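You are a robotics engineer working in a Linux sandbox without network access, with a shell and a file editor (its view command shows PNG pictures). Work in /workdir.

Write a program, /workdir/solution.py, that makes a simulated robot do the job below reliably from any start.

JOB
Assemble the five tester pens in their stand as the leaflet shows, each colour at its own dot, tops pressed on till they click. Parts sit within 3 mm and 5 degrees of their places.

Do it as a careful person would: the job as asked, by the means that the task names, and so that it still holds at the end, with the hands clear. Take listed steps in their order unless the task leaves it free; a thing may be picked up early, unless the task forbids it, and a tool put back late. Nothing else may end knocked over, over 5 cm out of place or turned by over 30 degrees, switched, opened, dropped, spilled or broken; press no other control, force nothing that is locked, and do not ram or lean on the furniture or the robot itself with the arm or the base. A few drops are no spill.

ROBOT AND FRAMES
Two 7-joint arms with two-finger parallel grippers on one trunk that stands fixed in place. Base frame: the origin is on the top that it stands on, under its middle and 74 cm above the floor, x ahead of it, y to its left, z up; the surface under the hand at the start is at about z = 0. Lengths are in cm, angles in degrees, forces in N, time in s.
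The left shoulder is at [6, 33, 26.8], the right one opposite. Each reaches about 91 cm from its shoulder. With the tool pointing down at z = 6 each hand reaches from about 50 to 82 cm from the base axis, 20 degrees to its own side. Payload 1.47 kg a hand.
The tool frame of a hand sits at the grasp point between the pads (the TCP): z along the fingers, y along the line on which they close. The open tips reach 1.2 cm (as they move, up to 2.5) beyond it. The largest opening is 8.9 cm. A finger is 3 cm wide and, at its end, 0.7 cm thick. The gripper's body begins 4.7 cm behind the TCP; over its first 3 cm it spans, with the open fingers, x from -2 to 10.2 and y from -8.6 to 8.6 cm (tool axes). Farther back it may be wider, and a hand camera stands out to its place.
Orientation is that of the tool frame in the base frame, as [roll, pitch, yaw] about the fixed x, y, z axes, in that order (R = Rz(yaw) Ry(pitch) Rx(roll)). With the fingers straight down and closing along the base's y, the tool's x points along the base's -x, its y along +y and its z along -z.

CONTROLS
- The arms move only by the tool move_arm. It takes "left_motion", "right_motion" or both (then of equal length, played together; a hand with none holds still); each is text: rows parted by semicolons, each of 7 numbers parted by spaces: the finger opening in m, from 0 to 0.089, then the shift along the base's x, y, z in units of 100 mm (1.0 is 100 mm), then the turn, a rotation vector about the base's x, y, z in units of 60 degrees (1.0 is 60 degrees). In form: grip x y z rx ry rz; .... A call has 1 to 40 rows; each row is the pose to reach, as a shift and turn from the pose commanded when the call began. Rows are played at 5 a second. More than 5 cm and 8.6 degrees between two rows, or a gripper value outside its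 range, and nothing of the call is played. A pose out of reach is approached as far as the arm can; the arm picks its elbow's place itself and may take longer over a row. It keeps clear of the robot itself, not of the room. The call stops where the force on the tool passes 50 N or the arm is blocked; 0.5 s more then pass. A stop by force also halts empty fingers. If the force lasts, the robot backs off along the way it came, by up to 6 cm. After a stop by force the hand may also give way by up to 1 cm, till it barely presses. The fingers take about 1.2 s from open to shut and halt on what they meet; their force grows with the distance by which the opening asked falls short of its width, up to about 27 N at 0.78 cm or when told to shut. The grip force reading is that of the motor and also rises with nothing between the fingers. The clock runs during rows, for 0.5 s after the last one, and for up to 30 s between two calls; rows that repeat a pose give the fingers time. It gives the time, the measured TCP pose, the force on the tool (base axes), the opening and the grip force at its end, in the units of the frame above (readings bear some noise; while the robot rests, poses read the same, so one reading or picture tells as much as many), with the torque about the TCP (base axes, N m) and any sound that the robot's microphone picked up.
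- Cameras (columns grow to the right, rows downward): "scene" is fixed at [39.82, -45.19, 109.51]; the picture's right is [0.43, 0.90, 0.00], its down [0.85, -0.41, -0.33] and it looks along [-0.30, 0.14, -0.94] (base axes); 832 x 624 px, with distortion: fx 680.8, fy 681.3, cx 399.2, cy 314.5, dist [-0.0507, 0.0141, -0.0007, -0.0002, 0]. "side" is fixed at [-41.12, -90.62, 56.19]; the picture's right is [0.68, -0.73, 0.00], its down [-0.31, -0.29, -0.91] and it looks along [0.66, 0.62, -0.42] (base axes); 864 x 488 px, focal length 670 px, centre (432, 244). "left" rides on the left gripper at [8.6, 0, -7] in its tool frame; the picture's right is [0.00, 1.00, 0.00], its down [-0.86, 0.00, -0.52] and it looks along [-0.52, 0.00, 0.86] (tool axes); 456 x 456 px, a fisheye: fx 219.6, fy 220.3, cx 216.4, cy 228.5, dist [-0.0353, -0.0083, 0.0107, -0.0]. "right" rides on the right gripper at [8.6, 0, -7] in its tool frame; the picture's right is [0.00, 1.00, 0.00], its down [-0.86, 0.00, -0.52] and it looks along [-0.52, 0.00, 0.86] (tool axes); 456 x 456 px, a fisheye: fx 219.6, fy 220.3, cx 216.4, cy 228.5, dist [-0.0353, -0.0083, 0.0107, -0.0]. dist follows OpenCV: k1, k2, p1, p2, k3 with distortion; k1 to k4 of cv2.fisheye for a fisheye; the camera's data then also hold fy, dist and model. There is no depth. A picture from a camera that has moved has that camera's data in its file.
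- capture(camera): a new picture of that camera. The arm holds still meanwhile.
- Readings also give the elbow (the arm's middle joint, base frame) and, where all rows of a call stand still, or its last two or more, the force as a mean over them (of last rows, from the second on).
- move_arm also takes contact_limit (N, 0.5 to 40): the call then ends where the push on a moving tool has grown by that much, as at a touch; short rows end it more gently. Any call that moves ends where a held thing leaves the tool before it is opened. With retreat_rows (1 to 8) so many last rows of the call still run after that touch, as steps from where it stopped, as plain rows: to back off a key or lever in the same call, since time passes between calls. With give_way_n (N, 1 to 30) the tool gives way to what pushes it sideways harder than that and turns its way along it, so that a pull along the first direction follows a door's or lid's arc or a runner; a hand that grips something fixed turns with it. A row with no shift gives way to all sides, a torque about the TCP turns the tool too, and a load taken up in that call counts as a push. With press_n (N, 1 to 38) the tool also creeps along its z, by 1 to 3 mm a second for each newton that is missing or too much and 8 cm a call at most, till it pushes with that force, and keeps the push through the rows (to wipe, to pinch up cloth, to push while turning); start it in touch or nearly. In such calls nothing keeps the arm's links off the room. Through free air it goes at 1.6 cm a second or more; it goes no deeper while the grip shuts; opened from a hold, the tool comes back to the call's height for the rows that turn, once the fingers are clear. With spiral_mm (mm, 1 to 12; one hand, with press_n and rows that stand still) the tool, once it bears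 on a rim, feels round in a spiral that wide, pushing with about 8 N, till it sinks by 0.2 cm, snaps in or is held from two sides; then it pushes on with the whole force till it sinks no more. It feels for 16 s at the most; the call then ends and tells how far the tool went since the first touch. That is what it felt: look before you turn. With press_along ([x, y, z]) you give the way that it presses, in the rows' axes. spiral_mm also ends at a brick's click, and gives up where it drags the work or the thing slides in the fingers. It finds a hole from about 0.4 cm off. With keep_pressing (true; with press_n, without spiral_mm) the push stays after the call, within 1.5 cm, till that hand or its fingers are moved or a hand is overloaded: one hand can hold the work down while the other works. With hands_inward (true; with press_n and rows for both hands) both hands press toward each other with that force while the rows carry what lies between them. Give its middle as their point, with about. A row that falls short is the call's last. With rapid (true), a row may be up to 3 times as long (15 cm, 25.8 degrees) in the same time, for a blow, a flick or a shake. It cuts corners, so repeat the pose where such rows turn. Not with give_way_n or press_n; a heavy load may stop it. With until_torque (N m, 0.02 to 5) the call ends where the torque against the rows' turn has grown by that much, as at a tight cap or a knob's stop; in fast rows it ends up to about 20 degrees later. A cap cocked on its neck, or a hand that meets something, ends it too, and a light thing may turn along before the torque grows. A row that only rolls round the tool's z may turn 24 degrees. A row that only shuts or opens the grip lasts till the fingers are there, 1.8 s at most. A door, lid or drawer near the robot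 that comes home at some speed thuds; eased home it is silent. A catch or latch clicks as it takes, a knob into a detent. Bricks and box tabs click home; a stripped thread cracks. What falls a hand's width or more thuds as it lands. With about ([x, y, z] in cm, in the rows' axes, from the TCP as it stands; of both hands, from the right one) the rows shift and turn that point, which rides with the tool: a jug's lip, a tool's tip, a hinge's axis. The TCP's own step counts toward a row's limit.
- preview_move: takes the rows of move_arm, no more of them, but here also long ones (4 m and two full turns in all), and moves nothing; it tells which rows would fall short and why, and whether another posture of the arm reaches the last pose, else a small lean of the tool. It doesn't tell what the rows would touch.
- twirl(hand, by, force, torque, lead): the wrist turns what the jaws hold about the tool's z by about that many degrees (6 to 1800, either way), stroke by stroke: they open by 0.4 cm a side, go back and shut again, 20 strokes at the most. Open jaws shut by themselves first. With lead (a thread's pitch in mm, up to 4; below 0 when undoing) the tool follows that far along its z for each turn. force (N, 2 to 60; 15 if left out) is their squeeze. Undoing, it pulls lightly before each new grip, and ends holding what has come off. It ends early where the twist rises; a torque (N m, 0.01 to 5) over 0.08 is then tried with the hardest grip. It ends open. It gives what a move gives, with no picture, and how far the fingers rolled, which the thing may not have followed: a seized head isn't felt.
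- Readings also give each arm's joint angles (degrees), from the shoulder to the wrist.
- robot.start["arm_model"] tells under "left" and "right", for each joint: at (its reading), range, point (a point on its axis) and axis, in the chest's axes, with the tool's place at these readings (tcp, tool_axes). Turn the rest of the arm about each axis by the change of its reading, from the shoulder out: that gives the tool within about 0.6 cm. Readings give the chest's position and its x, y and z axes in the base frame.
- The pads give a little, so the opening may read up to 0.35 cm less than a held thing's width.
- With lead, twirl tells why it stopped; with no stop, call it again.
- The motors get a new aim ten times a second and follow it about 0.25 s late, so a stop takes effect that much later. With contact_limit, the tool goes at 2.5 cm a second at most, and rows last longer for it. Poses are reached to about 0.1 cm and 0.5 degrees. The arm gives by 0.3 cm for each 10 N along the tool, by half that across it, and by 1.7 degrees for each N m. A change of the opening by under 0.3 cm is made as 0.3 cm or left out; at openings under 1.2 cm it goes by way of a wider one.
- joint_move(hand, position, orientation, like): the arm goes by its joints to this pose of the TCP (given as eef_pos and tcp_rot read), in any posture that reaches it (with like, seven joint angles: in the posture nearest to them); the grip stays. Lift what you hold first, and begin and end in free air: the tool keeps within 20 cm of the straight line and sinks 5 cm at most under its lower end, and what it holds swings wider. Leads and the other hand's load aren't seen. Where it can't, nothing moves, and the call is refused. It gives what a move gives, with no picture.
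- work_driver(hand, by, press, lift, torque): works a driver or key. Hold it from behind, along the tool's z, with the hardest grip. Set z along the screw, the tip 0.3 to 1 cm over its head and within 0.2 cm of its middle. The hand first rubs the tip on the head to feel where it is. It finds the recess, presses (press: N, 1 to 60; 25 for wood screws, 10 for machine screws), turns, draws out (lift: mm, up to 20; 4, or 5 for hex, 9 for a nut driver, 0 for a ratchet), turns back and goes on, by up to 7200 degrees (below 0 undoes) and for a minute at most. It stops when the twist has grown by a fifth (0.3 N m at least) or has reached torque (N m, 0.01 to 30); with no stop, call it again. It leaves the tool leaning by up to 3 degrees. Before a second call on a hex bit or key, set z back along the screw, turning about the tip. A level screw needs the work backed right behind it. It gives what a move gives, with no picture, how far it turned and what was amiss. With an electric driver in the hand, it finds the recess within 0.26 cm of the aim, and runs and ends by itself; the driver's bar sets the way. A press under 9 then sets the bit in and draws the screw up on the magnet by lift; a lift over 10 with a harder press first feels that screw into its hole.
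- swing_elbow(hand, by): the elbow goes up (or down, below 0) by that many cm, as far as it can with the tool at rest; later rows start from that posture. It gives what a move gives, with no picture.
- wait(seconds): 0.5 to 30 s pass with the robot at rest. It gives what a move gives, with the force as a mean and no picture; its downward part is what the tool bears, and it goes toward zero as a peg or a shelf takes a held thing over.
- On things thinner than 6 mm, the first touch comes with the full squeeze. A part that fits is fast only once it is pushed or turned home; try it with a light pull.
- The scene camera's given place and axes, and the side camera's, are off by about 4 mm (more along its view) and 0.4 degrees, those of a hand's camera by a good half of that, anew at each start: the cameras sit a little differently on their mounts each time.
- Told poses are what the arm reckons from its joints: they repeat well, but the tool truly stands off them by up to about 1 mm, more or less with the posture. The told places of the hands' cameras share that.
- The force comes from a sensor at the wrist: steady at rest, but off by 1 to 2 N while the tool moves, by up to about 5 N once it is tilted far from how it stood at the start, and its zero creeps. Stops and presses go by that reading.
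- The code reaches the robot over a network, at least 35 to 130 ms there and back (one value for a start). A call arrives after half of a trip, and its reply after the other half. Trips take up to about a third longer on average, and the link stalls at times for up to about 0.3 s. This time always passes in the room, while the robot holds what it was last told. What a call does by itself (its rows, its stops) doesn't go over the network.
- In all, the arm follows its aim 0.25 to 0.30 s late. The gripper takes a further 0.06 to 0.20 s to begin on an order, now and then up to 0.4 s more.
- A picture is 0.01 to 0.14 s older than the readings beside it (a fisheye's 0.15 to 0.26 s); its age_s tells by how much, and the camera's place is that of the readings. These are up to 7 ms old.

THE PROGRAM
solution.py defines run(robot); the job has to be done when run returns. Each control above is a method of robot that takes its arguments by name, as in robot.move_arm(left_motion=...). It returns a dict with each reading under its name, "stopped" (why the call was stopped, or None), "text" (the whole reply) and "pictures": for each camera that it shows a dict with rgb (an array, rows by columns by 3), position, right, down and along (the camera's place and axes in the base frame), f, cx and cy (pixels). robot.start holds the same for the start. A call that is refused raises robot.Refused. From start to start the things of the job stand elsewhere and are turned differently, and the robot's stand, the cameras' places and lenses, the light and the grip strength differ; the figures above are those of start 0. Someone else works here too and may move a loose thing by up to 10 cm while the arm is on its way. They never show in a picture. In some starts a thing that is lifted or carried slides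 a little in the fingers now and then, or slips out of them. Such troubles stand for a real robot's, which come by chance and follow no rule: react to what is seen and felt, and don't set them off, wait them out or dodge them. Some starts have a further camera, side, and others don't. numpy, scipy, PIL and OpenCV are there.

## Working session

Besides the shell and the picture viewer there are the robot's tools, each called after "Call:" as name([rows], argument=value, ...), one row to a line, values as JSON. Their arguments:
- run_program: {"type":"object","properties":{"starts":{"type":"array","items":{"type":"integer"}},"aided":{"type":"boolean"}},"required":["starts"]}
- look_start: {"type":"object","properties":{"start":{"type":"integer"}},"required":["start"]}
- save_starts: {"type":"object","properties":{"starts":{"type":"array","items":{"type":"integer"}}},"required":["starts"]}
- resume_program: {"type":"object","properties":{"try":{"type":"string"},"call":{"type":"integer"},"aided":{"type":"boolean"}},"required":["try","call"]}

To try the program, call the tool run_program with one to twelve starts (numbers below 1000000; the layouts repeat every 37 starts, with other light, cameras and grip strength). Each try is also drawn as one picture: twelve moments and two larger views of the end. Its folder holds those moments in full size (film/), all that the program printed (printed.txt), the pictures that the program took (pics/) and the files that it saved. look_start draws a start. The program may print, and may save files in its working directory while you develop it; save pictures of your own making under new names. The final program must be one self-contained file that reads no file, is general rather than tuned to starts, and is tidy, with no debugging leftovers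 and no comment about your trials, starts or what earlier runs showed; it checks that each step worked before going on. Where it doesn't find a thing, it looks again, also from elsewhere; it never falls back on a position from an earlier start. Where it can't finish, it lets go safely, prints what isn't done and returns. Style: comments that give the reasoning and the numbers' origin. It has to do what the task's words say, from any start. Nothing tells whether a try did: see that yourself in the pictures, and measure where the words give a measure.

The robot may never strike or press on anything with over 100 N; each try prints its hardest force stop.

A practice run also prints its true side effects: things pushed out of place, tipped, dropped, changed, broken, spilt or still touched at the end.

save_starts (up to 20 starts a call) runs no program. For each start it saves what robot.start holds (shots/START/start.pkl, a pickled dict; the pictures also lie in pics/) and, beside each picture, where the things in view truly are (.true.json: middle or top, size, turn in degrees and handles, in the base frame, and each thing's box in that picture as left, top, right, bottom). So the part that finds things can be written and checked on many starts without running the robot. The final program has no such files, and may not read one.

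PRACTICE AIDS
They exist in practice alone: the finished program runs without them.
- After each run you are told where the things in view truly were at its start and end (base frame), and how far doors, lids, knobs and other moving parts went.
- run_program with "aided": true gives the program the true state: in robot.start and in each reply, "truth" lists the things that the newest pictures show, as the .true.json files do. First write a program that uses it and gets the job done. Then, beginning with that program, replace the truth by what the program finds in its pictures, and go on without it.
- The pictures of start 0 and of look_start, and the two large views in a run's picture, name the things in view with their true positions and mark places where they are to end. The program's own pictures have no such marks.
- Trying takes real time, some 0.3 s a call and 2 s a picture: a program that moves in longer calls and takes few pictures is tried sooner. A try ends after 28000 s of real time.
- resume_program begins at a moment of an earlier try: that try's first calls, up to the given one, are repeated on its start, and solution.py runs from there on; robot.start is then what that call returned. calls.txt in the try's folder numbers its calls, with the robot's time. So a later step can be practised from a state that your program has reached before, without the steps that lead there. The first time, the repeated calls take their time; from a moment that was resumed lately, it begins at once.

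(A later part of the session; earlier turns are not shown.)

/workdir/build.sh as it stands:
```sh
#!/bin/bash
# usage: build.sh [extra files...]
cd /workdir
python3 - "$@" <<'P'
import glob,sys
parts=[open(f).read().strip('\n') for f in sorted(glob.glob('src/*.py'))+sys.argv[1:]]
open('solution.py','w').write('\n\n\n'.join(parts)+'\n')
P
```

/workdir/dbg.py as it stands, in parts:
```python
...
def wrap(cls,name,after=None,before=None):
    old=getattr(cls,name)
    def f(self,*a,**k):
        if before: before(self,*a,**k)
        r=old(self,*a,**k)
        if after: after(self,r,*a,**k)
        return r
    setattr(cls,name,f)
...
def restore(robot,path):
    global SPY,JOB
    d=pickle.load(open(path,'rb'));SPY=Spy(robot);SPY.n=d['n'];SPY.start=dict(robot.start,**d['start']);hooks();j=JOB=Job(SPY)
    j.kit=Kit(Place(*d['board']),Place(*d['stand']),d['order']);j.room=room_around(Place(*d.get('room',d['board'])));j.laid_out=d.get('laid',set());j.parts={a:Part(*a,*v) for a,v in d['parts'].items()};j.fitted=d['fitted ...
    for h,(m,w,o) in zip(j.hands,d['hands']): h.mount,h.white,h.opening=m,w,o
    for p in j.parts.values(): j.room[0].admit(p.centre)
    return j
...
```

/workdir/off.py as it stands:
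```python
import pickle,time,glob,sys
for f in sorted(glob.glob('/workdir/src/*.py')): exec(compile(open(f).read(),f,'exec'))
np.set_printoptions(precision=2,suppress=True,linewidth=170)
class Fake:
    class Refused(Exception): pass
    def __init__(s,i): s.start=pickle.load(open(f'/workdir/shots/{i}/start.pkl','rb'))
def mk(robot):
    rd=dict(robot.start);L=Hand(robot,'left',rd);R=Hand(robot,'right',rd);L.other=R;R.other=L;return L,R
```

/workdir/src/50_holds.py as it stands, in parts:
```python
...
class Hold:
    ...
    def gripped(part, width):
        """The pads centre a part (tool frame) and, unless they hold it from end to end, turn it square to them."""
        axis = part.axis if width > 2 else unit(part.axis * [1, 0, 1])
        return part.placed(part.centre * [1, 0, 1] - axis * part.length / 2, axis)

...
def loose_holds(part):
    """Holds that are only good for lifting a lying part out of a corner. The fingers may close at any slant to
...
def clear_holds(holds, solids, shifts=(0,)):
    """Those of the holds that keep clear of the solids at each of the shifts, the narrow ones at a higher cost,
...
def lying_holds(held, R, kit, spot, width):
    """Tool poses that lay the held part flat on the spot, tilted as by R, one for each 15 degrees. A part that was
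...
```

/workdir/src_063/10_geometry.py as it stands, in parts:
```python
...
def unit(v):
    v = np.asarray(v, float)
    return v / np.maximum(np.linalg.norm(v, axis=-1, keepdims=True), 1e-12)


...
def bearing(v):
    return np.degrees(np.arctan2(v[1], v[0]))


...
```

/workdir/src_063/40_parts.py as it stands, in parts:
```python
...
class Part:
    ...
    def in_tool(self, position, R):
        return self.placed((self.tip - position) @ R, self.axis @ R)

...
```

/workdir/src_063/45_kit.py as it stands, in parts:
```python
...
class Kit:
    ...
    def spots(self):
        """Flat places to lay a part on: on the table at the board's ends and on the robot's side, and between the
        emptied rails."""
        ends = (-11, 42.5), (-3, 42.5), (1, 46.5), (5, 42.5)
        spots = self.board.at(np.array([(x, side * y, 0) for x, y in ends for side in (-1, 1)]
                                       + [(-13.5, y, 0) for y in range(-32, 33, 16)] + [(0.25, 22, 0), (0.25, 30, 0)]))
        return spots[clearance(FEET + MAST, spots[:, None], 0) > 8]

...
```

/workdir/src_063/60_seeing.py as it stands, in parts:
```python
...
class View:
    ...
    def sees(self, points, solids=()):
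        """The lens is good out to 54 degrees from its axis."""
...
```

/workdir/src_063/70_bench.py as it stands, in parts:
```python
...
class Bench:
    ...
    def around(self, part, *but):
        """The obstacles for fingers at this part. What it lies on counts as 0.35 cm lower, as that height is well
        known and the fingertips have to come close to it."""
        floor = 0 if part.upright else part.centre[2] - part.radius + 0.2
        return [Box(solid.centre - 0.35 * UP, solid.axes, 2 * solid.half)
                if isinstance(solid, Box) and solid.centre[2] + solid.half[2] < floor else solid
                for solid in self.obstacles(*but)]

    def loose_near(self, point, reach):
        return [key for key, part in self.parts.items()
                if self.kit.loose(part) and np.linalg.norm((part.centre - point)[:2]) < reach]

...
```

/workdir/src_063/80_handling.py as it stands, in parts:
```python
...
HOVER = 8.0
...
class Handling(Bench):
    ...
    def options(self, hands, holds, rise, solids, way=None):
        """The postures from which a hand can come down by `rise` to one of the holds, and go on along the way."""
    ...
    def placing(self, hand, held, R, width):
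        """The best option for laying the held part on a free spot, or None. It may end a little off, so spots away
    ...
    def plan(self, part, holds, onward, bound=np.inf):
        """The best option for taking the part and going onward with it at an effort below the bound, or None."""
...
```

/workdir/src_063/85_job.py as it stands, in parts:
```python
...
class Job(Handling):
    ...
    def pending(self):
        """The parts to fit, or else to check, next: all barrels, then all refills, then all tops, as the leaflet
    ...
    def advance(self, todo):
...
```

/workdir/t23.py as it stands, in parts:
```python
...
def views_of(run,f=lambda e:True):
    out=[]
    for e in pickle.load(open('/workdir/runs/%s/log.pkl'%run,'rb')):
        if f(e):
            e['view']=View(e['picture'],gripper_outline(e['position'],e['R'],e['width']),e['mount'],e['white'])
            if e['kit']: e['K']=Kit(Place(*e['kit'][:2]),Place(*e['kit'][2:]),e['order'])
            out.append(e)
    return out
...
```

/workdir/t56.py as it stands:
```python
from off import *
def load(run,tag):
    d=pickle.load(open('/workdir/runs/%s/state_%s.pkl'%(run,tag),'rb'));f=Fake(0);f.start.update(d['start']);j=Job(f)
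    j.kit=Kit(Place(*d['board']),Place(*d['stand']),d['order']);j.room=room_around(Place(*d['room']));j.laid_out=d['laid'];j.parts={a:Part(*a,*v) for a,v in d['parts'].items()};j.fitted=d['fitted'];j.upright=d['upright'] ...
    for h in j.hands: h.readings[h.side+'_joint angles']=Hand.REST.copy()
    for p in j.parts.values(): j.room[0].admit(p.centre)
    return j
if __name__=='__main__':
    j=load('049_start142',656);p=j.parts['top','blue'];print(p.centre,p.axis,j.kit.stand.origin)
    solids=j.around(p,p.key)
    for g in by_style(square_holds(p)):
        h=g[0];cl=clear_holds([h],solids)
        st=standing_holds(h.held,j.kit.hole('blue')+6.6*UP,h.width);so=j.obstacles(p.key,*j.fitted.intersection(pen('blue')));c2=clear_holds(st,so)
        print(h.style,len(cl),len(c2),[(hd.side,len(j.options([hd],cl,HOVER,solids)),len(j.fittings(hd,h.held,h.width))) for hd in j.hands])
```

```bash
cd /workdir; grep -v "aim \|set_opening visit" runs/065_start435/all.txt | awk '{n=substr($1,2)+0} n>=550 && n<=590 || n>=735 && n<=850' | cut -c1-200 | sed 's/stopped in row/SIR/; s/the force on the tool changed by as much as was asked//'; ls runs/065_start435/
```

```text
  #550 join l [15.29, -15.05, 24.09] F [0.6, 0.1, -0.2] w 8.49 [] <genexpr> travel [59.8, -0.7, 21.9, 117.0, -7.4, 58.5, -96.2]
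  #551 join l [16.03, -15.72, 24.53] F [0.3, 0.2, -0.3] w 8.49 [] <genexpr> travel [59.4, 0.6, 21.6, 114.9, -7.7, 59.3, -98.1]
  #552 join l [23.28, -21.22, 26.53] F [0.4, -0.2, -0.5] w 8.49 [] <genexpr> travel [56.6, 15.6, 20.2, 93.3, -10.9, 68.2, -113.5]
  #553 join l [18.94, -19.06, 10.35] F [0.0, -0.3, -0.4] w 8.49 [] <genexpr> travel [54.2, 34.6, 23.5, 91.6, -4.8, 71.6, -147.2]
  #557 join l [14.04, -15.19, 11.55] F [0.2, -0.1, -0.3] w 2.25 [] <genexpr> travel [61.4, 12.5, 19.8, 122.1, -6.1, 46.0, -99.9]
  #560 move l [14.09, -15.23, 5.53] F [0.3, -0.2, -0.4] w 2.25 [] reach lower [61.8, 20.1, 18.9, 123.6, -9.9, 38.0, -98.1]
  #561 move l [14.04, -15.24, 3.59] F [0.1, 0.1, -0.1] w 2.25 [] lower take [62.3, 22.6, 18.2, 123.8, -11.5, 35.4, -96.9]
  #562 move l [14.04, -15.24, 3.59] F [0.2, 0.1, -0.2] w 1.23 [] set_opening take [62.3, 22.6, 18.2, 123.8, -11.5, 35.3, -96.9]
  #563 move l [13.96, -15.24, 11.53] F [0.3, 0.2, -0.4] w 1.23 [] take f [59.5, 13.0, 21.8, 121.6, -6.2, 46.7, -100.5]
  #564 move l [14.0, -15.17, 19.58] F [0.2, -0.1, -0.1] w 1.23 [] recover f [58.0, 6.0, 23.2, 115.8, -2.4, 58.9, -103.2]
  #565 join l [14.05, -15.24, 11.54] F [0.1, -0.3, 0.1] w 1.23 [] <genexpr> travel [58.4, 13.0, 22.9, 121.8, -7.2, 46.3, -99.8]
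  #566 move l [13.97, -15.22, 8.56] F [0.3, 0.2, -0.4] w 1.23 [] reach set_down [58.9, 16.4, 22.3, 123.2, -9.4, 41.9, -98.1]
  #569 move l [14.11, -15.19, 3.57] F [0.4, 0.0, 0.3] w 1.23 ['SIR 18 (left hand): ; the commanded pose now l'] set_down put_back [61.9,
  #570 move l [14.11, -15.19, 3.56] F [0.5, 0.1, -0.1] w 2.19 [] set_opening let_go [61.9, 22.5, 18.6, 124.2, -12.6, 34.9, -96.0]
  #571 move l [14.12, -15.18, 11.62] F [0.2, 0.1, -0.2] w 2.19 [] let_go set_down [58.9, 12.7, 22.4, 121.9, -6.9, 46.3, -100.0]
  #572 join l [15.38, -18.64, 11.36] F [0.7, 0.0, 0.0] w 2.19 [] <genexpr> travel [54.8, 25.7, 27.8, 104.4, -11.5, 60.6, -124.2]
  #573 join l [18.1, -20.63, 10.37] F [0.2, -0.3, -0.2] w 2.19 [] <genexpr> travel [50.4, 41.1, 34.1, 84.9, -15.9, 77.0, -153.6]
  #576 join l [21.44, -19.16, 10.96] F [0.1, 0.0, -0.3] w 2.19 [] <genexpr> travel [60.8, 32.2, 17.2, 92.3, -11.9, 70.1, -82.9]
  #577 join l [25.9, -17.76, 14.7] F [0.3, -0.1, -0.4] w 2.19 [] <genexpr> travel [72.7, 23.1, -1.9, 99.2, -6.5, 63.6, -12.8]
  #578 join l [24.58, -17.4, 15.41] F [0.0, -0.1, -0.6] w 2.19 [] <genexpr> travel [80.9, 18.6, -10.2, 105.6, -2.6, 58.0, 32.4]
  #579 join l [19.75, -17.15, 14.73] F [0.6, 0.2, -0.6] w 2.19 [] <genexpr> travel [93.7, 13.2, -19.8, 116.1, 5.2, 48.4, 95.4]
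  #580 join l [15.74, -16.03, 13.95] F [0.5, -0.2, -0.1] w 2.19 [] <genexpr> travel [105.4, 8.0, -28.5, 126.3, 13.5, 39.3, 157.7]
  #583 join l [13.88, -13.32, 13.06] F [0.3, -0.1, -0.2] w 2.19 [] <genexpr> travel [102.4, 3.3, -21.0, 133.1, -4.3, 36.2, 100.2]
  #584 join l [11.54, -11.19, 12.64] F [-0.1, -0.2, -0.3] w 2.19 [] <genexpr> travel [100.8, -1.3, -14.8, 139.8, -20.7, 33.4, 41.9]
  #588 join l [14.16, -15.26, 11.51] F [0.2, 0.1, -0.1] w 2.19 [] <genexpr> travel [95.1, 12.5, -15.3, 121.7, 4.8, 46.2, 67.1]
  #735 move l [22.55, 0.69, 21.63] F [0.0, 0.3, 0.7] w 2.16 [] let_go fit [85.8, 35.5, -32.2, 84.9, 9.7, 124.6, -11.1]
  #737 join l [22.11, -10.7, 21.23] F [-0.1, 0.1, 0.8] w 4.35 [] <genexpr> travel [76.2, 33.5, -1.0, 74.8, -10.0, 109.9, -7.3]
  #738 join l [21.83, -12.39, 21.53] F [-0.2, -0.3, 0.4] w 4.35 [] <genexpr> travel [77.0, 33.6, -0.3, 73.5, -11.1, 108.0, -7.8]
  #739 join l [22.35, -36.0, 9.83] F [0.0, -0.6, 0.0] w 4.35 [] <genexpr> travel [56.9, 55.1, 36.2, 66.6, -39.8, 60.5, 10.1]
  #740 join l [20.01, -40.01, 11.79] F [0.5, -0.9, 0.4] w 4.35 [] <genexpr> travel [52.0, 59.4, 47.2, 65.8, -46.5, 53.7, 14.4]
  #743 move l [20.11, -39.93, 5.88] F [0.6, -0.6, 0.1] w 4.35 [] reach lower [52.8, 63.6, 43.9, 67.2, -48.6, 47.7, 15.8]
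  #745 move l [20.06, -39.99, 3.82] F [0.2, -0.1, -0.1] w 4.35 [] lower take [53.4, 65.4, 42.7, 66.8, -49.2, 45.9, 16.1]
  #746 move l [20.05, -39.99, 3.83] F [0.2, 0.0, 0.3] w 3.6 [] set_opening take [53.4, 65.4, 42.7, 66.8, -49.2, 45.9, 16.1]
  #747 move l [20.03, -40.0, 11.73] F [0.1, -0.5, 0.3] w 0.24 ['SIR 5 (left hand): the held thing left the tool; the commanded pose is now the measured one'] take f [52.6, 58.7, 45.6, 66.1,
  #748 move l [19.99, -40.03, 11.89] F [0.3, -0.5, 0.4] w 0.0 [] take f [52.7, 58.6, 45.6, 65.9, -44.8, 53.1, 13.8]
  #749 move l [20.04, -39.97, 19.85] F [0.0, -0.3, 0.4] w 0.0 [] recover f [54.0, 54.1, 47.4, 59.8, -40.6, 62.0, 10.6]
  #750 join l [23.81, -22.95, 24.54] F [-0.6, -0.2, 0.5] w 0.0 [] <genexpr> travel [11.3, 43.4, 78.8, 92.8, -35.0, 69.6, -45.1]
  #751 join l [21.39, -3.15, 23.72] F [0.2, -0.1, 0.3] w 0.0 [] <genexpr> travel [-31.2, 38.2, 113.5, 124.5, -35.0, 80.5, -97.4]
  #754 join l [22.81, -19.72, 22.14] F [0.4, -0.3, -0.1] w 0.0 [] <genexpr> travel [5.8, 42.7, 79.5, 99.2, -29.1, 68.5, -66.4]
  #755 join l [23.04, -34.44, 16.7] F [0.0, -0.3, 0.4] w 0.0 [] <genexpr> travel [41.8, 49.5, 47.8, 74.0, -26.0, 57.2, -34.2]
  #758 join l [21.74, -33.22, 10.35] F [0.6, -0.4, 0.0] w 0.0 [] <genexpr> travel [47.6, 43.7, 35.5, 89.5, -29.6, 38.9, 2.4]
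  #761 join l [24.66, -35.35, 11.34] F [0.2, -0.2, 0.1] w 0.0 [] <genexpr> travel [48.6, 49.4, 34.4, 76.8, -19.9, 46.4, -67.6]
  #762 join l [26.68, -37.05, 12.63] F [0.0, -0.1, 0.1] w 0.0 [] <genexpr> travel [49.3, 55.7, 34.1, 63.2, -10.3, 54.8, -137.8]
  #765 join l [24.64, -35.78, 11.83] F [0.0, -0.3, 0.1] w 0.0 [] <genexpr> travel [57.4, 51.0, 22.6, 66.3, -4.0, 55.9, -85.3]
  #766 join l [23.82, -34.68, 12.83] F [-0.1, -0.4, 0.3] w 0.0 [] <genexpr> travel [65.0, 45.9, 11.6, 70.4, 1.8, 55.8, -33.0]
  #770 join l [21.86, -39.54, 15.23] F [0.0, -0.4, 0.2] w 4.41 [] <genexpr> travel [59.6, 57.3, 35.8, 53.9, -29.8, 63.4, -16.5]
  #771 join l [21.63, -39.8, 11.64] F [0.3, -0.5, 0.2] w 4.41 [] <genexpr> travel [59.3, 67.0, 46.6, 44.9, -42.1, 70.4, -4.4]
  #774 move l [21.79, -39.91, 5.72] F [0.2, -0.5, 0.3] w 4.41 [] reach lower [58.9, 70.9, 44.5, 47.5, -43.0, 64.2, -3.7]
  #776 move l [21.71, -39.88, 3.66] F [0.1, -0.2, -0.1] w 4.41 [] lower take [59.0, 72.4, 43.7, 48.1, -43.3, 62.1, -3.4]
  #777 move l [21.71, -39.88, 3.68] F [0.2, -0.1, 0.4] w 3.6 [] set_opening take [59.0, 72.4, 43.7, 48.1, -43.3, 62.1, -3.4]
  #778 move l [21.67, -39.92, 11.67] F [0.2, -0.2, 0.0] w 3.6 [] take f [59.9, 66.6, 44.7, 44.9, -40.1, 69.7, -5.0]
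  #779 join l [30.69, -48.69, 27.14] F [0.4, -0.2, -0.3] w 3.6 [] <genexpr> travel [54.2, 64.0, 46.1, 42.9, -41.2, 37.9, -1.9]
  #780 join l [12.64, -47.08, 36.37] F [0.1, 0.3, -0.4] w 3.6 [] <genexpr> travel [61.8, 40.9, 32.4, 66.8, 7.0, 28.0, -24.2]
  #781 join l [11.78, -39.93, 42.69] F [0.4, 0.1, -0.3] w 3.6 [] <genexpr> travel [68.2, 17.8, 19.3, 90.5, 55.1, 17.6, -45.8]
  #782 join l [20.45, -26.51, 44.0] F [0.0, 0.0, -0.2] w 3.6 [] <genexpr> travel [68.9, -5.8, 10.6, 114.0, 107.3, 8.7, -69.8]
  #783 join l [7.74, -18.76, 53.4] F [0.2, 0.2, -0.9] w 3.6 [] <genexpr> travel [72.2, -27.5, 16.9, 124.4, 117.5, 9.7, -66.3]
  #784 join l [4.61, -15.5, 46.53] F [-0.1, 0.3, -0.7] w 3.6 [] <genexpr> travel [80.9, -31.1, 16.1, 132.1, 127.0, 1.7, -55.0]
  #785 join l [16.93, -8.65, 43.85] F [0.3, 0.1, -0.5] w 3.6 [] <genexpr> travel [98.2, -42.5, -10.2, 140.9, 122.2, -8.0, -41.9]
  #786 join l [10.45, 12.24, 12.83] F [0.6, -0.6, 0.3] w 3.6 [] <genexpr> travel [109.3, -22.7, -16.6, 155.3, 160.2, -39.8, -44.0]
  #787 join l [8.31, 14.36, 10.75] F [0.3, -0.6, 0.5] w 3.6 [] <genexpr> travel [121.5, -15.5, -17.3, 156.1, 158.0, -41.7, -68.2]
  #788 move l [8.35, 14.51, 7.79] F [0.4, -0.6, 0.0] w 3.6 [] reach set_down [121.0, -10.4, -16.7, 158.1, 157.0, -34.8, -66.0]
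  #791 move l [8.34, 14.37, 2.76] F [0.0, -0.6, 0.4] w 3.6 ['SIR 18 (left hand): ; the commanded pose now l'] set_down lay_down [120.5, 
  #792 move l [8.34, 14.37, 2.76] F [0.1, -0.6, 0.0] w 4.56 [] set_opening let_go [120.5, 0.9, -14.9, 159.2, 154.4, -22.8, -60.4]
  #793 move l [8.31, 14.36, 10.73] F [0.3, -0.2, 0.2] w 4.56 [] let_go set_down [119.1, -15.4, -15.2, 156.1, 158.8, -41.4, -69.1]
  #794 join l [5.55, 14.64, 11.29] F [0.2, -1.2, 0.4] w 4.56 [] <genexpr> travel [115.4, -17.3, 2.1, 158.2, 159.0, -41.3, -60.0]
  #795 join l [4.09, 14.78, 11.14] F [0.1, -0.9, 0.1] w 4.56 [] <genexpr> travel [117.1, -17.4, 5.8, 158.7, 159.2, -40.6, -57.4]
  #796 join l [3.38, 16.87, 9.35] F [-0.1, -1.0, 0.3] w 4.56 [] <genexpr> travel [123.0, -10.8, 7.0, 159.0, 158.8, -41.0, -48.5]
  #797 join l [2.0, 16.01, 9.39] F [0.4, -0.4, 0.1] w 4.56 [] <genexpr> travel [123.5, -7.5, 9.2, 156.2, 158.2, -41.8, -45.1]
  #800 join l [-1.45, 17.6, 8.06] F [0.2, -0.9, 0.3] w 4.56 [] <genexpr> travel [131.0, 22.9, 30.1, 146.2, 143.0, -59.9, -20.2]
  #803 move l [-1.43, 17.68, 16.04] F [0.3, -0.5, 0.1] w 4.56 [] recover f [124.5, 6.7, 33.8, 145.1, 151.9, -69.3, -36.4]
  #804 join l [2.05, 16.0, 9.46] F [0.1, -0.5, 0.3] w 4.56 [] <genexpr> travel [110.0, -7.9, 21.7, 155.8, 160.3, -41.4, -47.7]
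  #807 join l [-1.43, 17.69, 8.0] F [0.3, -0.9, 0.3] w 4.56 [] <genexpr> travel [119.6, 25.9, 42.4, 147.2, 139.1, -62.8, -14.9]
  #810 join l [3.94, 11.63, 15.35] F [0.4, -0.2, 0.2] w 4.56 [] <genexpr> travel [133.8, -8.7, 9.9, 155.8, 140.4, -54.7, 17.4]
  #811 join l [20.41, 4.59, 27.27] F [0.4, -0.6, -0.1] w 4.56 [] <genexpr> travel [108.5, -38.6, -7.0, 155.9, 119.3, -47.4, 6.7]
  #812 join l [29.33, 3.67, 58.09] F [0.5, -0.1, -0.2] w 4.56 [] <genexpr> travel [88.1, -42.5, 0.9, 143.8, 73.1, -51.3, 7.0]
  #813 join l [16.77, 10.23, 83.54] F [0.3, 0.5, -0.4] w 4.56 [] <genexpr> travel [56.8, -47.2, 14.3, 132.3, 28.1, -48.7, 9.7]
  #814 join l [23.31, 0.24, 67.51] F [0.4, 0.6, -0.4] w 4.56 [] <genexpr> travel [57.6, -53.2, 6.8, 143.4, 17.5, -10.5, 40.2]
  #815 join l [27.32, 3.02, 43.18] F [0.0, -0.7, -0.6] w 4.56 [] <genexpr> travel [53.9, -60.0, 0.5, 155.1, 1.8, 28.8, 77.6]
  #816 join l [7.47, 12.74, 12.87] F [0.4, -0.1, 0.4] w 4.56 [] <genexpr> travel [42.8, -53.5, 35.6, 167.7, 36.0, 73.4, 64.8]
  #820 join l [27.56, 2.74, 42.14] F [0.1, -0.6, 0.5] w 4.56 [] <genexpr> travel [28.8, -49.3, 17.8, 136.4, 18.1, 56.9, 32.2]
  #821 join l [39.23, 24.05, 78.17] F [0.2, -0.4, 0.0] w 4.56 [] <genexpr> travel [14.8, -45.2, 0.1, 105.4, 0.3, 39.6, 0.1]
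  #822 join r [39.25, 8.86, 42.9] F [1.0, -0.1, -0.1] w 2.64 [] <genexpr> travel [31.1, -16.2, 20.6, 115.5, -5.5, 42.6, 13.1]
  #823 join r [7.81, 13.87, 10.61] F [1.1, -0.2, -0.2] w 2.64 [] <genexpr> travel [48.1, 12.7, 40.5, 126.7, -11.9, 44.2, 26.6]
  #826 move r [7.7, 13.86, 4.64] F [0.8, -0.2, 0.0] w 2.64 [] reach lower [52.1, 21.0, 35.7, 128.1, -20.8, 36.2, 33.0]
  #827 move r [7.62, 13.83, 2.71] F [0.7, -0.1, 0.0] w 2.64 [] lower take [53.8, 23.8, 33.6, 128.2, -23.8, 33.8, 35.1]
  #828 move r [7.62, 13.83, 2.71] F [0.9, -0.2, -0.1] w 0.0 [] set_opening take [53.8, 23.8, 33.6, 128.2, -23.8, 33.8, 35.1]
  #829 move r [7.62, 13.83, 2.71] F [0.9, -0.2, -0.1] w 2.67 [] set_opening take [53.8, 23.8, 33.6, 128.2, -23.8, 33.8, 35.1]
  #830 move r [7.61, 13.85, 10.7] F [1.0, -0.2, -0.3] w 2.67 [] recover f [48.2, 12.4, 40.6, 126.8, -11.6, 44.1, 26.6]
  #831 join r [8.08, 14.02, 10.78] F [0.9, -0.1, -0.2] w 2.67 [] <genexpr> travel [47.9, 12.7, 40.4, 126.3, -11.8, 44.4, 25.7]
  #832 join r [16.65, 15.52, 10.28] F [0.8, 0.3, 0.0] w 2.67 [] <genexpr> travel [38.1, 20.9, 41.7, 117.8, -17.1, 49.8, -19.2]
  #833 join r [16.95, 15.99, 9.12] F [0.8, -0.1, -0.2] w 2.67 [] <genexpr> travel [25.0, 33.5, 54.1, 111.6, -19.0, 56.3, -89.5]
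  #834 join r [13.89, 16.08, 9.41] F [0.8, 0.0, -0.5] w 2.67 [] <genexpr> travel [23.6, 35.9, 57.9, 111.8, -16.9, 57.2, -106.7]
  #837 join r [12.61, 18.14, 8.96] F [0.9, -0.1, 0.0] w 2.67 [] <genexpr> travel [13.0, 31.8, 63.5, 130.7, -13.2, 22.2, -101.6]
  #840 join r [7.75, 16.46, 10.06] F [1.1, -0.1, -0.3] w 2.67 [] <genexpr> travel [18.1, 24.5, 67.9, 132.0, -34.9, 29.8, -49.9]
  #841 join r [5.57, 15.71, 11.77] F [1.0, -0.2, -0.3] w 2.67 [] <genexpr> travel [23.5, 16.4, 71.5, 133.7, -56.3, 36.6, 2.0]
  #844 join r [5.5, 13.72, 6.68] F [1.4, -0.1, -0.2] w 2.67 [] <genexpr> travel [22.8, 28.6, 66.1, 132.7, -42.7, 35.2, 12.9]
  #845 join r [9.06, 15.45, 10.02] F [0.7, -0.1, -0.3] w 2.67 [] <genexpr> travel [8.2, 32.9, 72.6, 131.1, -20.2, 32.8, 12.6]
  #846 join r [10.16, 15.94, 11.31] F [1.0, -0.1, -0.1] w 2.67 [] <genexpr> travel [4.0, 34.7, 75.0, 130.7, -16.4, 32.8, 13.7]
  #850 join r [34.27, 13.66, 21.7] F [0.9, 0.0, -0.3] w 2.67 [] <genexpr> travel [11.2, 3.0, 48.7, 124.3, -10.4, 32.5, 5.2]
all.txt
calls.txt
film
film.png
log.pkl
pics
printed.txt
solution.py
state_252.pkl
state_269.pkl
state_294.pkl
state_320.pkl
state_338.pkl
state_363.pkl
state_367.pkl
state_371.pkl
state_374.pkl
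state_401.pkl
state_406.pkl
state_431.pkl
state_436.pkl
state_447.pkl
state_477.pkl
state_497.pkl
state_511.pkl
state_525.pkl
state_529.pkl
state_533.pkl
state_536.pkl
state_549.pkl
state_555.pkl
state_571.pkl
state_586.pkl
state_604.pkl
state_613.pkl
state_623.pkl
state_628.pkl
state_631.pkl
state_642.pkl
state_646.pkl
state_649.pkl
state_656.pkl
state_660.pkl
state_671.pkl
state_689.pkl
state_692.pkl
state_706.pkl
state_735.pkl
state_749.pkl
state_768.pkl
state_793.pkl
state_803.pkl
state_818.pkl
state_830.pkl
state_848.pkl
state_876.pkl
state_898.pkl
state_915.pkl
state_939.pkl
state_barrel.pkl
state_refill.pkl
state_top.pkl
```

```bash
cd /workdir; export OMP_NUM_THREADS=1; cat t74.py; python t74.py 065_start435 765 900 red; python t23.py 065_start435 818 825
```

```text
from t23 import *
run=sys.argv[1];a,b=int(sys.argv[2]),int(sys.argv[3]);name=sys.argv[4]+' top'
for e in views_of(run,lambda e:a<=e['n']<=b):
    t=e['truth'].get(name);p=e['parts'].get(('top',sys.argv[4]))
    print(e['n'],e['tag'],e['side'][0],e['view'].place.round(0),t and (t['centre'],t['tilt'],t['yaw']),p and (p[0]+1.8*p[1]).round(1))
768 look_at l [ 23. -41.  21.] ([21.7, -39.4, 1.5], 90, -85.0) [ 21.7 -39.4   1.6]
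773 glance l [ 21. -47.  20.] ([21.7, -39.4, 1.5], 90, -85.0) [ 21.7 -39.4   1.6]
799 look_at l [ 8. 14. 19.] ([7.9, 14.4, 0.6], 90, 1.0) [ 7.9 14.5  0.7]
802 look_at l [-1. 14. 19.] ([7.9, 14.4, 0.6], 90, 1.0) [ 8.  14.4  0.7]
806 look_at l [ 8. 14. 19.] ([7.9, 14.4, 0.6], 90, 1.0) [ 8.  14.4  0.7]
809 look_at l [-1. 14. 19.] ([7.9, 14.4, 0.6], 90, 1.0) [ 8.  14.5  0.7]
818 look_at l [17. 15. 19.] ([7.9, 14.4, 0.6], 90, 1.0) [ 8.  14.5  0.7]
825 glance r [11. 22. 18.] ([7.9, 14.4, 0.6], 90, 1.0) [ 8.  14.5  0.7]
836 look_at r [ 8. 14. 19.] ([6.7, 21.2, 0.6], 90, 9.0) [ 8.  14.5  0.7]
839 look_at r [ 7. 15. 18.] ([6.7, 21.2, 0.6], 90, 9.0) [ 6.6 21.1  0.7]
843 look_at r [-2. 19. 19.] ([6.7, 21.2, 0.6], 90, 9.0) [ 6.6 21.1  0.7]
848 look_at r [15. 22. 19.] ([6.7, 21.2, 0.6], 90, 9.0) [ 6.6 21.1  0.7]
857 glance l [ 9.  9. 11.] ([6.7, 21.2, 0.6], 90, 9.0) [ 6.6 21.1  0.7]
866 fit l [19. -0. 32.] ([21.6, -1.5, 19.9], 1, 49.0) None
869 look_at l [13. -2. 31.] ([14.4, 2.5, 19.2], 29, 20.0) None
883 glance l [20. 37. 19.] ([21.5, -1.4, 14.3], 0, 49.0) [21.4 -1.5 14.3]
```

View /workdir/v/a.png

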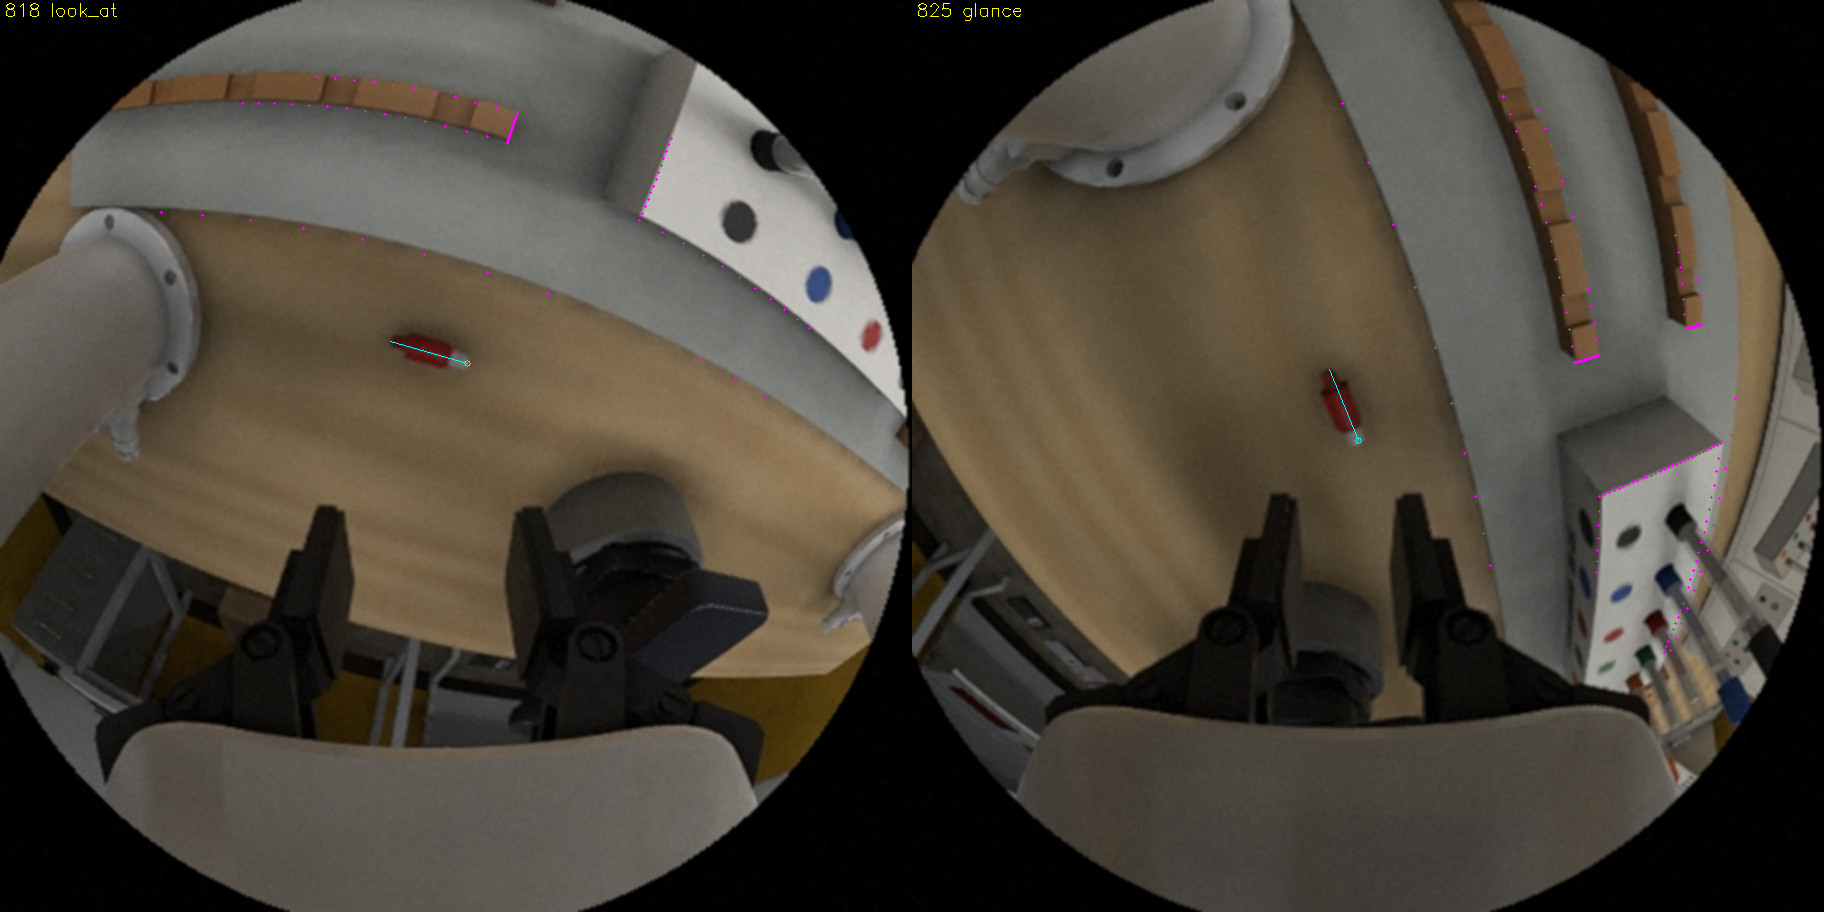

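View /workdir/runs/065_start407/film.png

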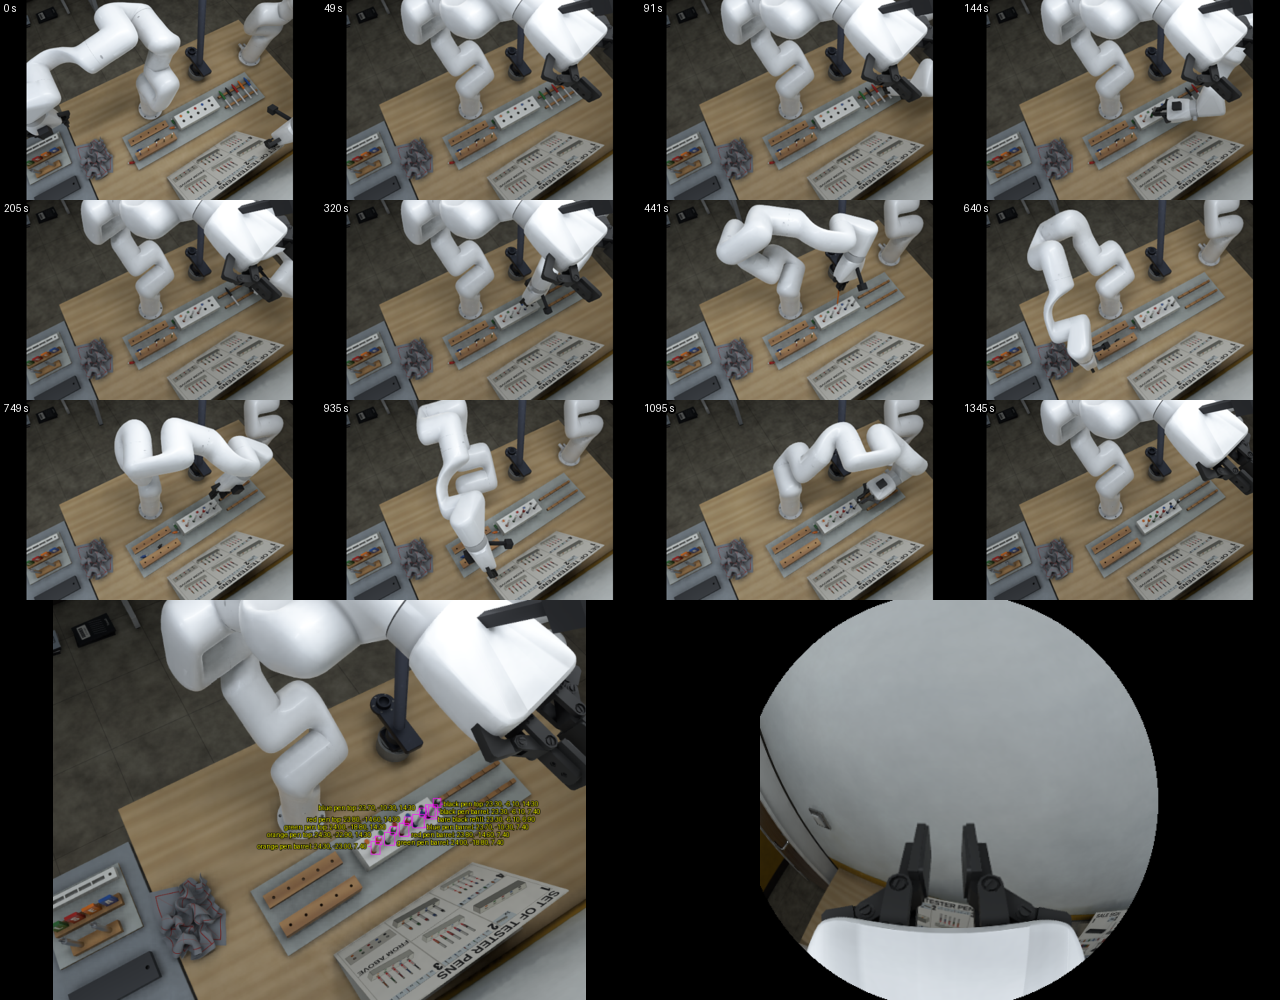

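```bash
cd /workdir; ls v | head -40; python - <<'E'
import cv2
im=cv2.imread('runs/062_start374/film/00_0s.png');print(im.shape)
im=cv2.imread('start0/pics/000_side.png')[90:310,380:640];cv2.imwrite('v/a.png',cv2.resize(im,None,fx=4,fy=4,interpolation=cv2.INTER_CUBIC))
E
```

```text
a.png
b.png
g1471.png
g579.png
layouts.png
sheet0.png
sheet12.png
sheet18.png
sheet24.png
sheet30.png
sheet6.png
(400, 640, 3)
```

```bash
cd /workdir; export OMP_NUM_THREADS=1; cat > t93.py <<'E'
from t23 import *
best=[]
for run in ('065_start419','065_start409','065_start432'):
  for e in views_of(run,lambda e:e['kit'] is not None):
    v=e['view'];c=e['K'].stand.origin*[1,1,0]+[24,-1,13]
    d=unit(c-v.place);best.append((d@v.axes[:,2]*(v.sees(c[None])[0]),run,e['n'],e))
best.sort(key=lambda t:-t[0])
print([b[:3] for b in best[:4]])
cv2.imwrite('v/a.png',np.hstack([cv2.resize(np.ascontiguousarray(b[3]['picture']['rgb'][...,::-1]),None,fx=2,fy=2,interpolation=cv2.INTER_CUBIC) for b in best[:2]]))
E
python t93.py; ls runs/065_start419/film
```

```text
[(np.float64(0.9978694062236633), '065_start419', 157), (np.float64(0.9844672552487777), '065_start419', 92), (np.float64(0.961146033420995), '065_start419', 132), (np.float64(0.9500780774932874), '065_start419', 617)]
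00_0s.png
01_35s.png
02_81s.png
03_135s.png
04_191s.png
05_268s.png
06_369s.png
07_510s.png
08_675s.png
09_830s.png
10_973s.png
11_1118s.png
```

View /workdir/v/a.png

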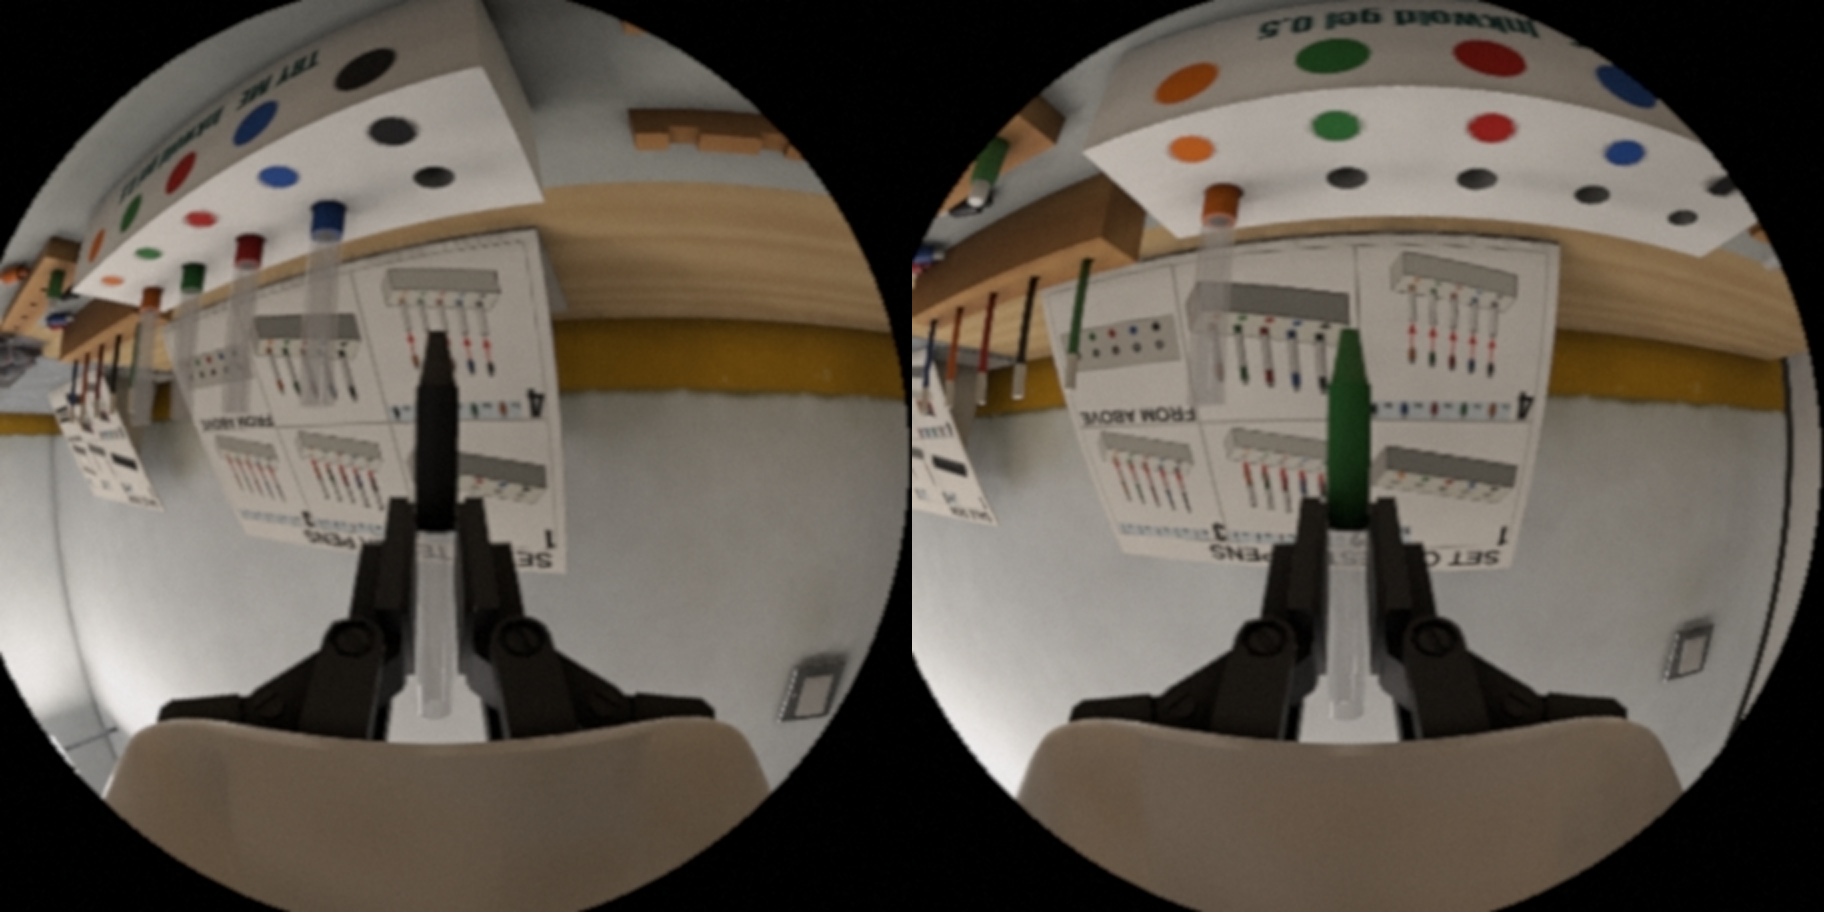

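```bash
cd /workdir; export OMP_NUM_THREADS=1; cat > t94.py <<'E'
from t56 import *
j=load('065_start435',555)
for k,p in j.parts.items():
    if k[0]=='top' and k not in j.fitted: print(k,p.centre,'%.0f'%bearing(p.axis))
print(j.kit.spots())
key=min((k for k in j.parts if k[0]=='top'),key=lambda k:np.linalg.norm(j.parts[k].centre-[14,-15,1.5]));p=j.parts[key]
for rep in range(3):
    j.prospects={}
    o=j.plan(p,loose_holds(p),j.on_to_spot,30);print(key,o and (o.hand.side,o.hold.style,o.hold.position,o.cost,o.hold.width,o.hold.opening))
    for r in range(3):
        e=j.placing(o.hand,o.hold.held,o.hold.R,o.hold.width);print('   ',e and (np.array(e.hold.style),e.cost))
    held=o.hold.held;print('  held',held.tip,held.axis,'room axis',o.hold.R@held.axis)
E
python t94.py
```

```text
('top', 'red') [ 20.88 -32.3    1.59] -75
('top', 'blue') [ 21.4  -29.19   1.59] 86
('top', 'green') [ 15.04 -15.23   1.59] -175
[[ 19.11 -43.88   0.94]
 [ 23.15 -47.83   0.94]
 [ 22.03  45.17   0.94]
 [ 27.1  -43.78   0.94]
 [ 26.08  41.22   0.94]
 [  7.9   14.49   0.94]
 [ 21.58  20.66   0.94]
 [ 21.48  28.66   0.94]]
('top', 'green') ('left', (np.int64(5), np.float64(-0.1)), array([ 14.04, -15.19,   3.54]), np.float64(1.4873572565701079), np.float64(1.3), np.float64(2.2393034873706363))
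    (array([ 21.48,  28.66,   0.94, 270.  ]), np.float64(13.088571604961787))
    (array([26.08, 41.22,  0.94, 30.  ]), np.float64(11.450787868009883))
    (array([26.08, 41.22,  0.94, 45.  ]), np.float64(29.814756189732805))
  held [ 2.8  -0.    1.95] [-1.  0. -0.] room axis [-1.    0.09  0.  ]
('top', 'green') ('left', (np.int64(5), np.float64(-0.1)), array([ 14.04, -15.19,   3.54]), np.float64(1.4873572565700994), np.float64(1.3), np.float64(2.2393034873706363))
    (array([26.08, 41.22,  0.94, 30.  ]), np.float64(11.513612661406265))
    (array([ 26.08,  41.22,   0.94, 330.  ]), np.float64(10.45180582804048))
    (array([26.08, 41.22,  0.94, 30.  ]), np.float64(11.53495475947548))
  held [ 2.8  -0.    1.95] [-1.  0. -0.] room axis [-1.    0.09  0.  ]
('top', 'green') ('left', (np.int64(5), np.float64(-0.1)), array([ 14.04, -15.19,   3.54]), np.float64(1.487357256570085), np.float64(1.3), np.float64(2.2393034873706363))
    (array([26.08, 41.22,  0.94, 75.  ]), np.float64(29.451449799559047))
    (array([26.08, 41.22,  0.94, 30.  ]), np.float64(11.489600168341447))
    (array([26.08, 41.22,  0.94, 60.  ]), np.float64(30.492388926799997))
  held [ 2.8  -0.    1.95] [-1.  0. -0.] room axis [-1.    0.09  0.  ]
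```

```bash
cd /workdir; export OMP_NUM_THREADS=1; cat > t95.py <<'E'
from t56 import *
j=load('065_start435',555);key=('top','green');p=j.parts[key]
o=j.plan(p,loose_holds(p),j.on_to_spot,30);h=o.hand
h.readings['left_joint angles']=np.array([59.5, 13.0, 21.8, 121.6, -6.2, 46.7, -100.5])
h.readings['left_eef_pos']=[13.96, -15.24, 11.53];h.readings['left_tcp_rot']=Rotation.from_matrix(o.hold.R).as_euler('xyz',True)
held=p.in_tool(np.array([14.04, -15.24, 3.59]),o.hold.R);del j.parts[key];h.held=o.hold.gripped(held,1.23)
for spot in j.kit.spots():
    holds=lying_holds(h.held,o.hold.R,j.kit,spot,1.23)
    if not holds: print(spot,'no holds');continue
    solids=j.around(holds[0].part,key);cl=clear_holds(holds,solids)
    print(spot,len(holds),len(cl),j.loose_near(spot,5.6),[len(j.options([h],cl,HOVER,solids)) for _ in range(4)])
E
python t95.py
```

```text
[ 19.11 -43.88   0.94] 24 20 [] [0, 0, 0, 0]
[ 23.15 -47.83   0.94] 24 23 [] [0, 0, 0, 0]
[22.03 45.17  0.94] 24 0 [] [0, 0, 0, 0]
[ 27.1  -43.78   0.94] 24 19 [] [0, 0, 0, 0]
[26.08 41.22  0.94] 24 16 [] [5, 8, 9, 7]
[ 7.9  14.49  0.94] 24 22 [] [0, 0, 0, 0]
[21.58 20.66  0.94] 24 4 [] [0, 0, 1, 0]
[21.48 28.66  0.94] 24 3 [] [0, 0, 0, 1]
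```

```bash
cd /workdir; cat > exp.py <<'P'
def run(robot):
    j=restore(robot,'/workdir/runs/065_start435/state_555.pkl')
    def show(j,r,hand,held,R,width):
        if hand.held:
            print('placing',r and r.hold.style,held.tip,held.axis,R,width)
            for spot in j.kit.spots():
                holds=lying_holds(held,R,j.kit,spot,width)
                if holds:
                    solids=j.around(holds[0].part,held.key);cl=clear_holds(holds,solids)
                    print(spot,len(holds),len(cl),j.loose_near(spot,5.6),[len(j.options([hand],cl,HOVER,solids)) for _ in range(2)])
    wrap(Job,'placing',show)
    j.advance(j.pending())
    print(SPY.last)
P
./build.sh dbg.py exp.py
```

```text
(no output)
```

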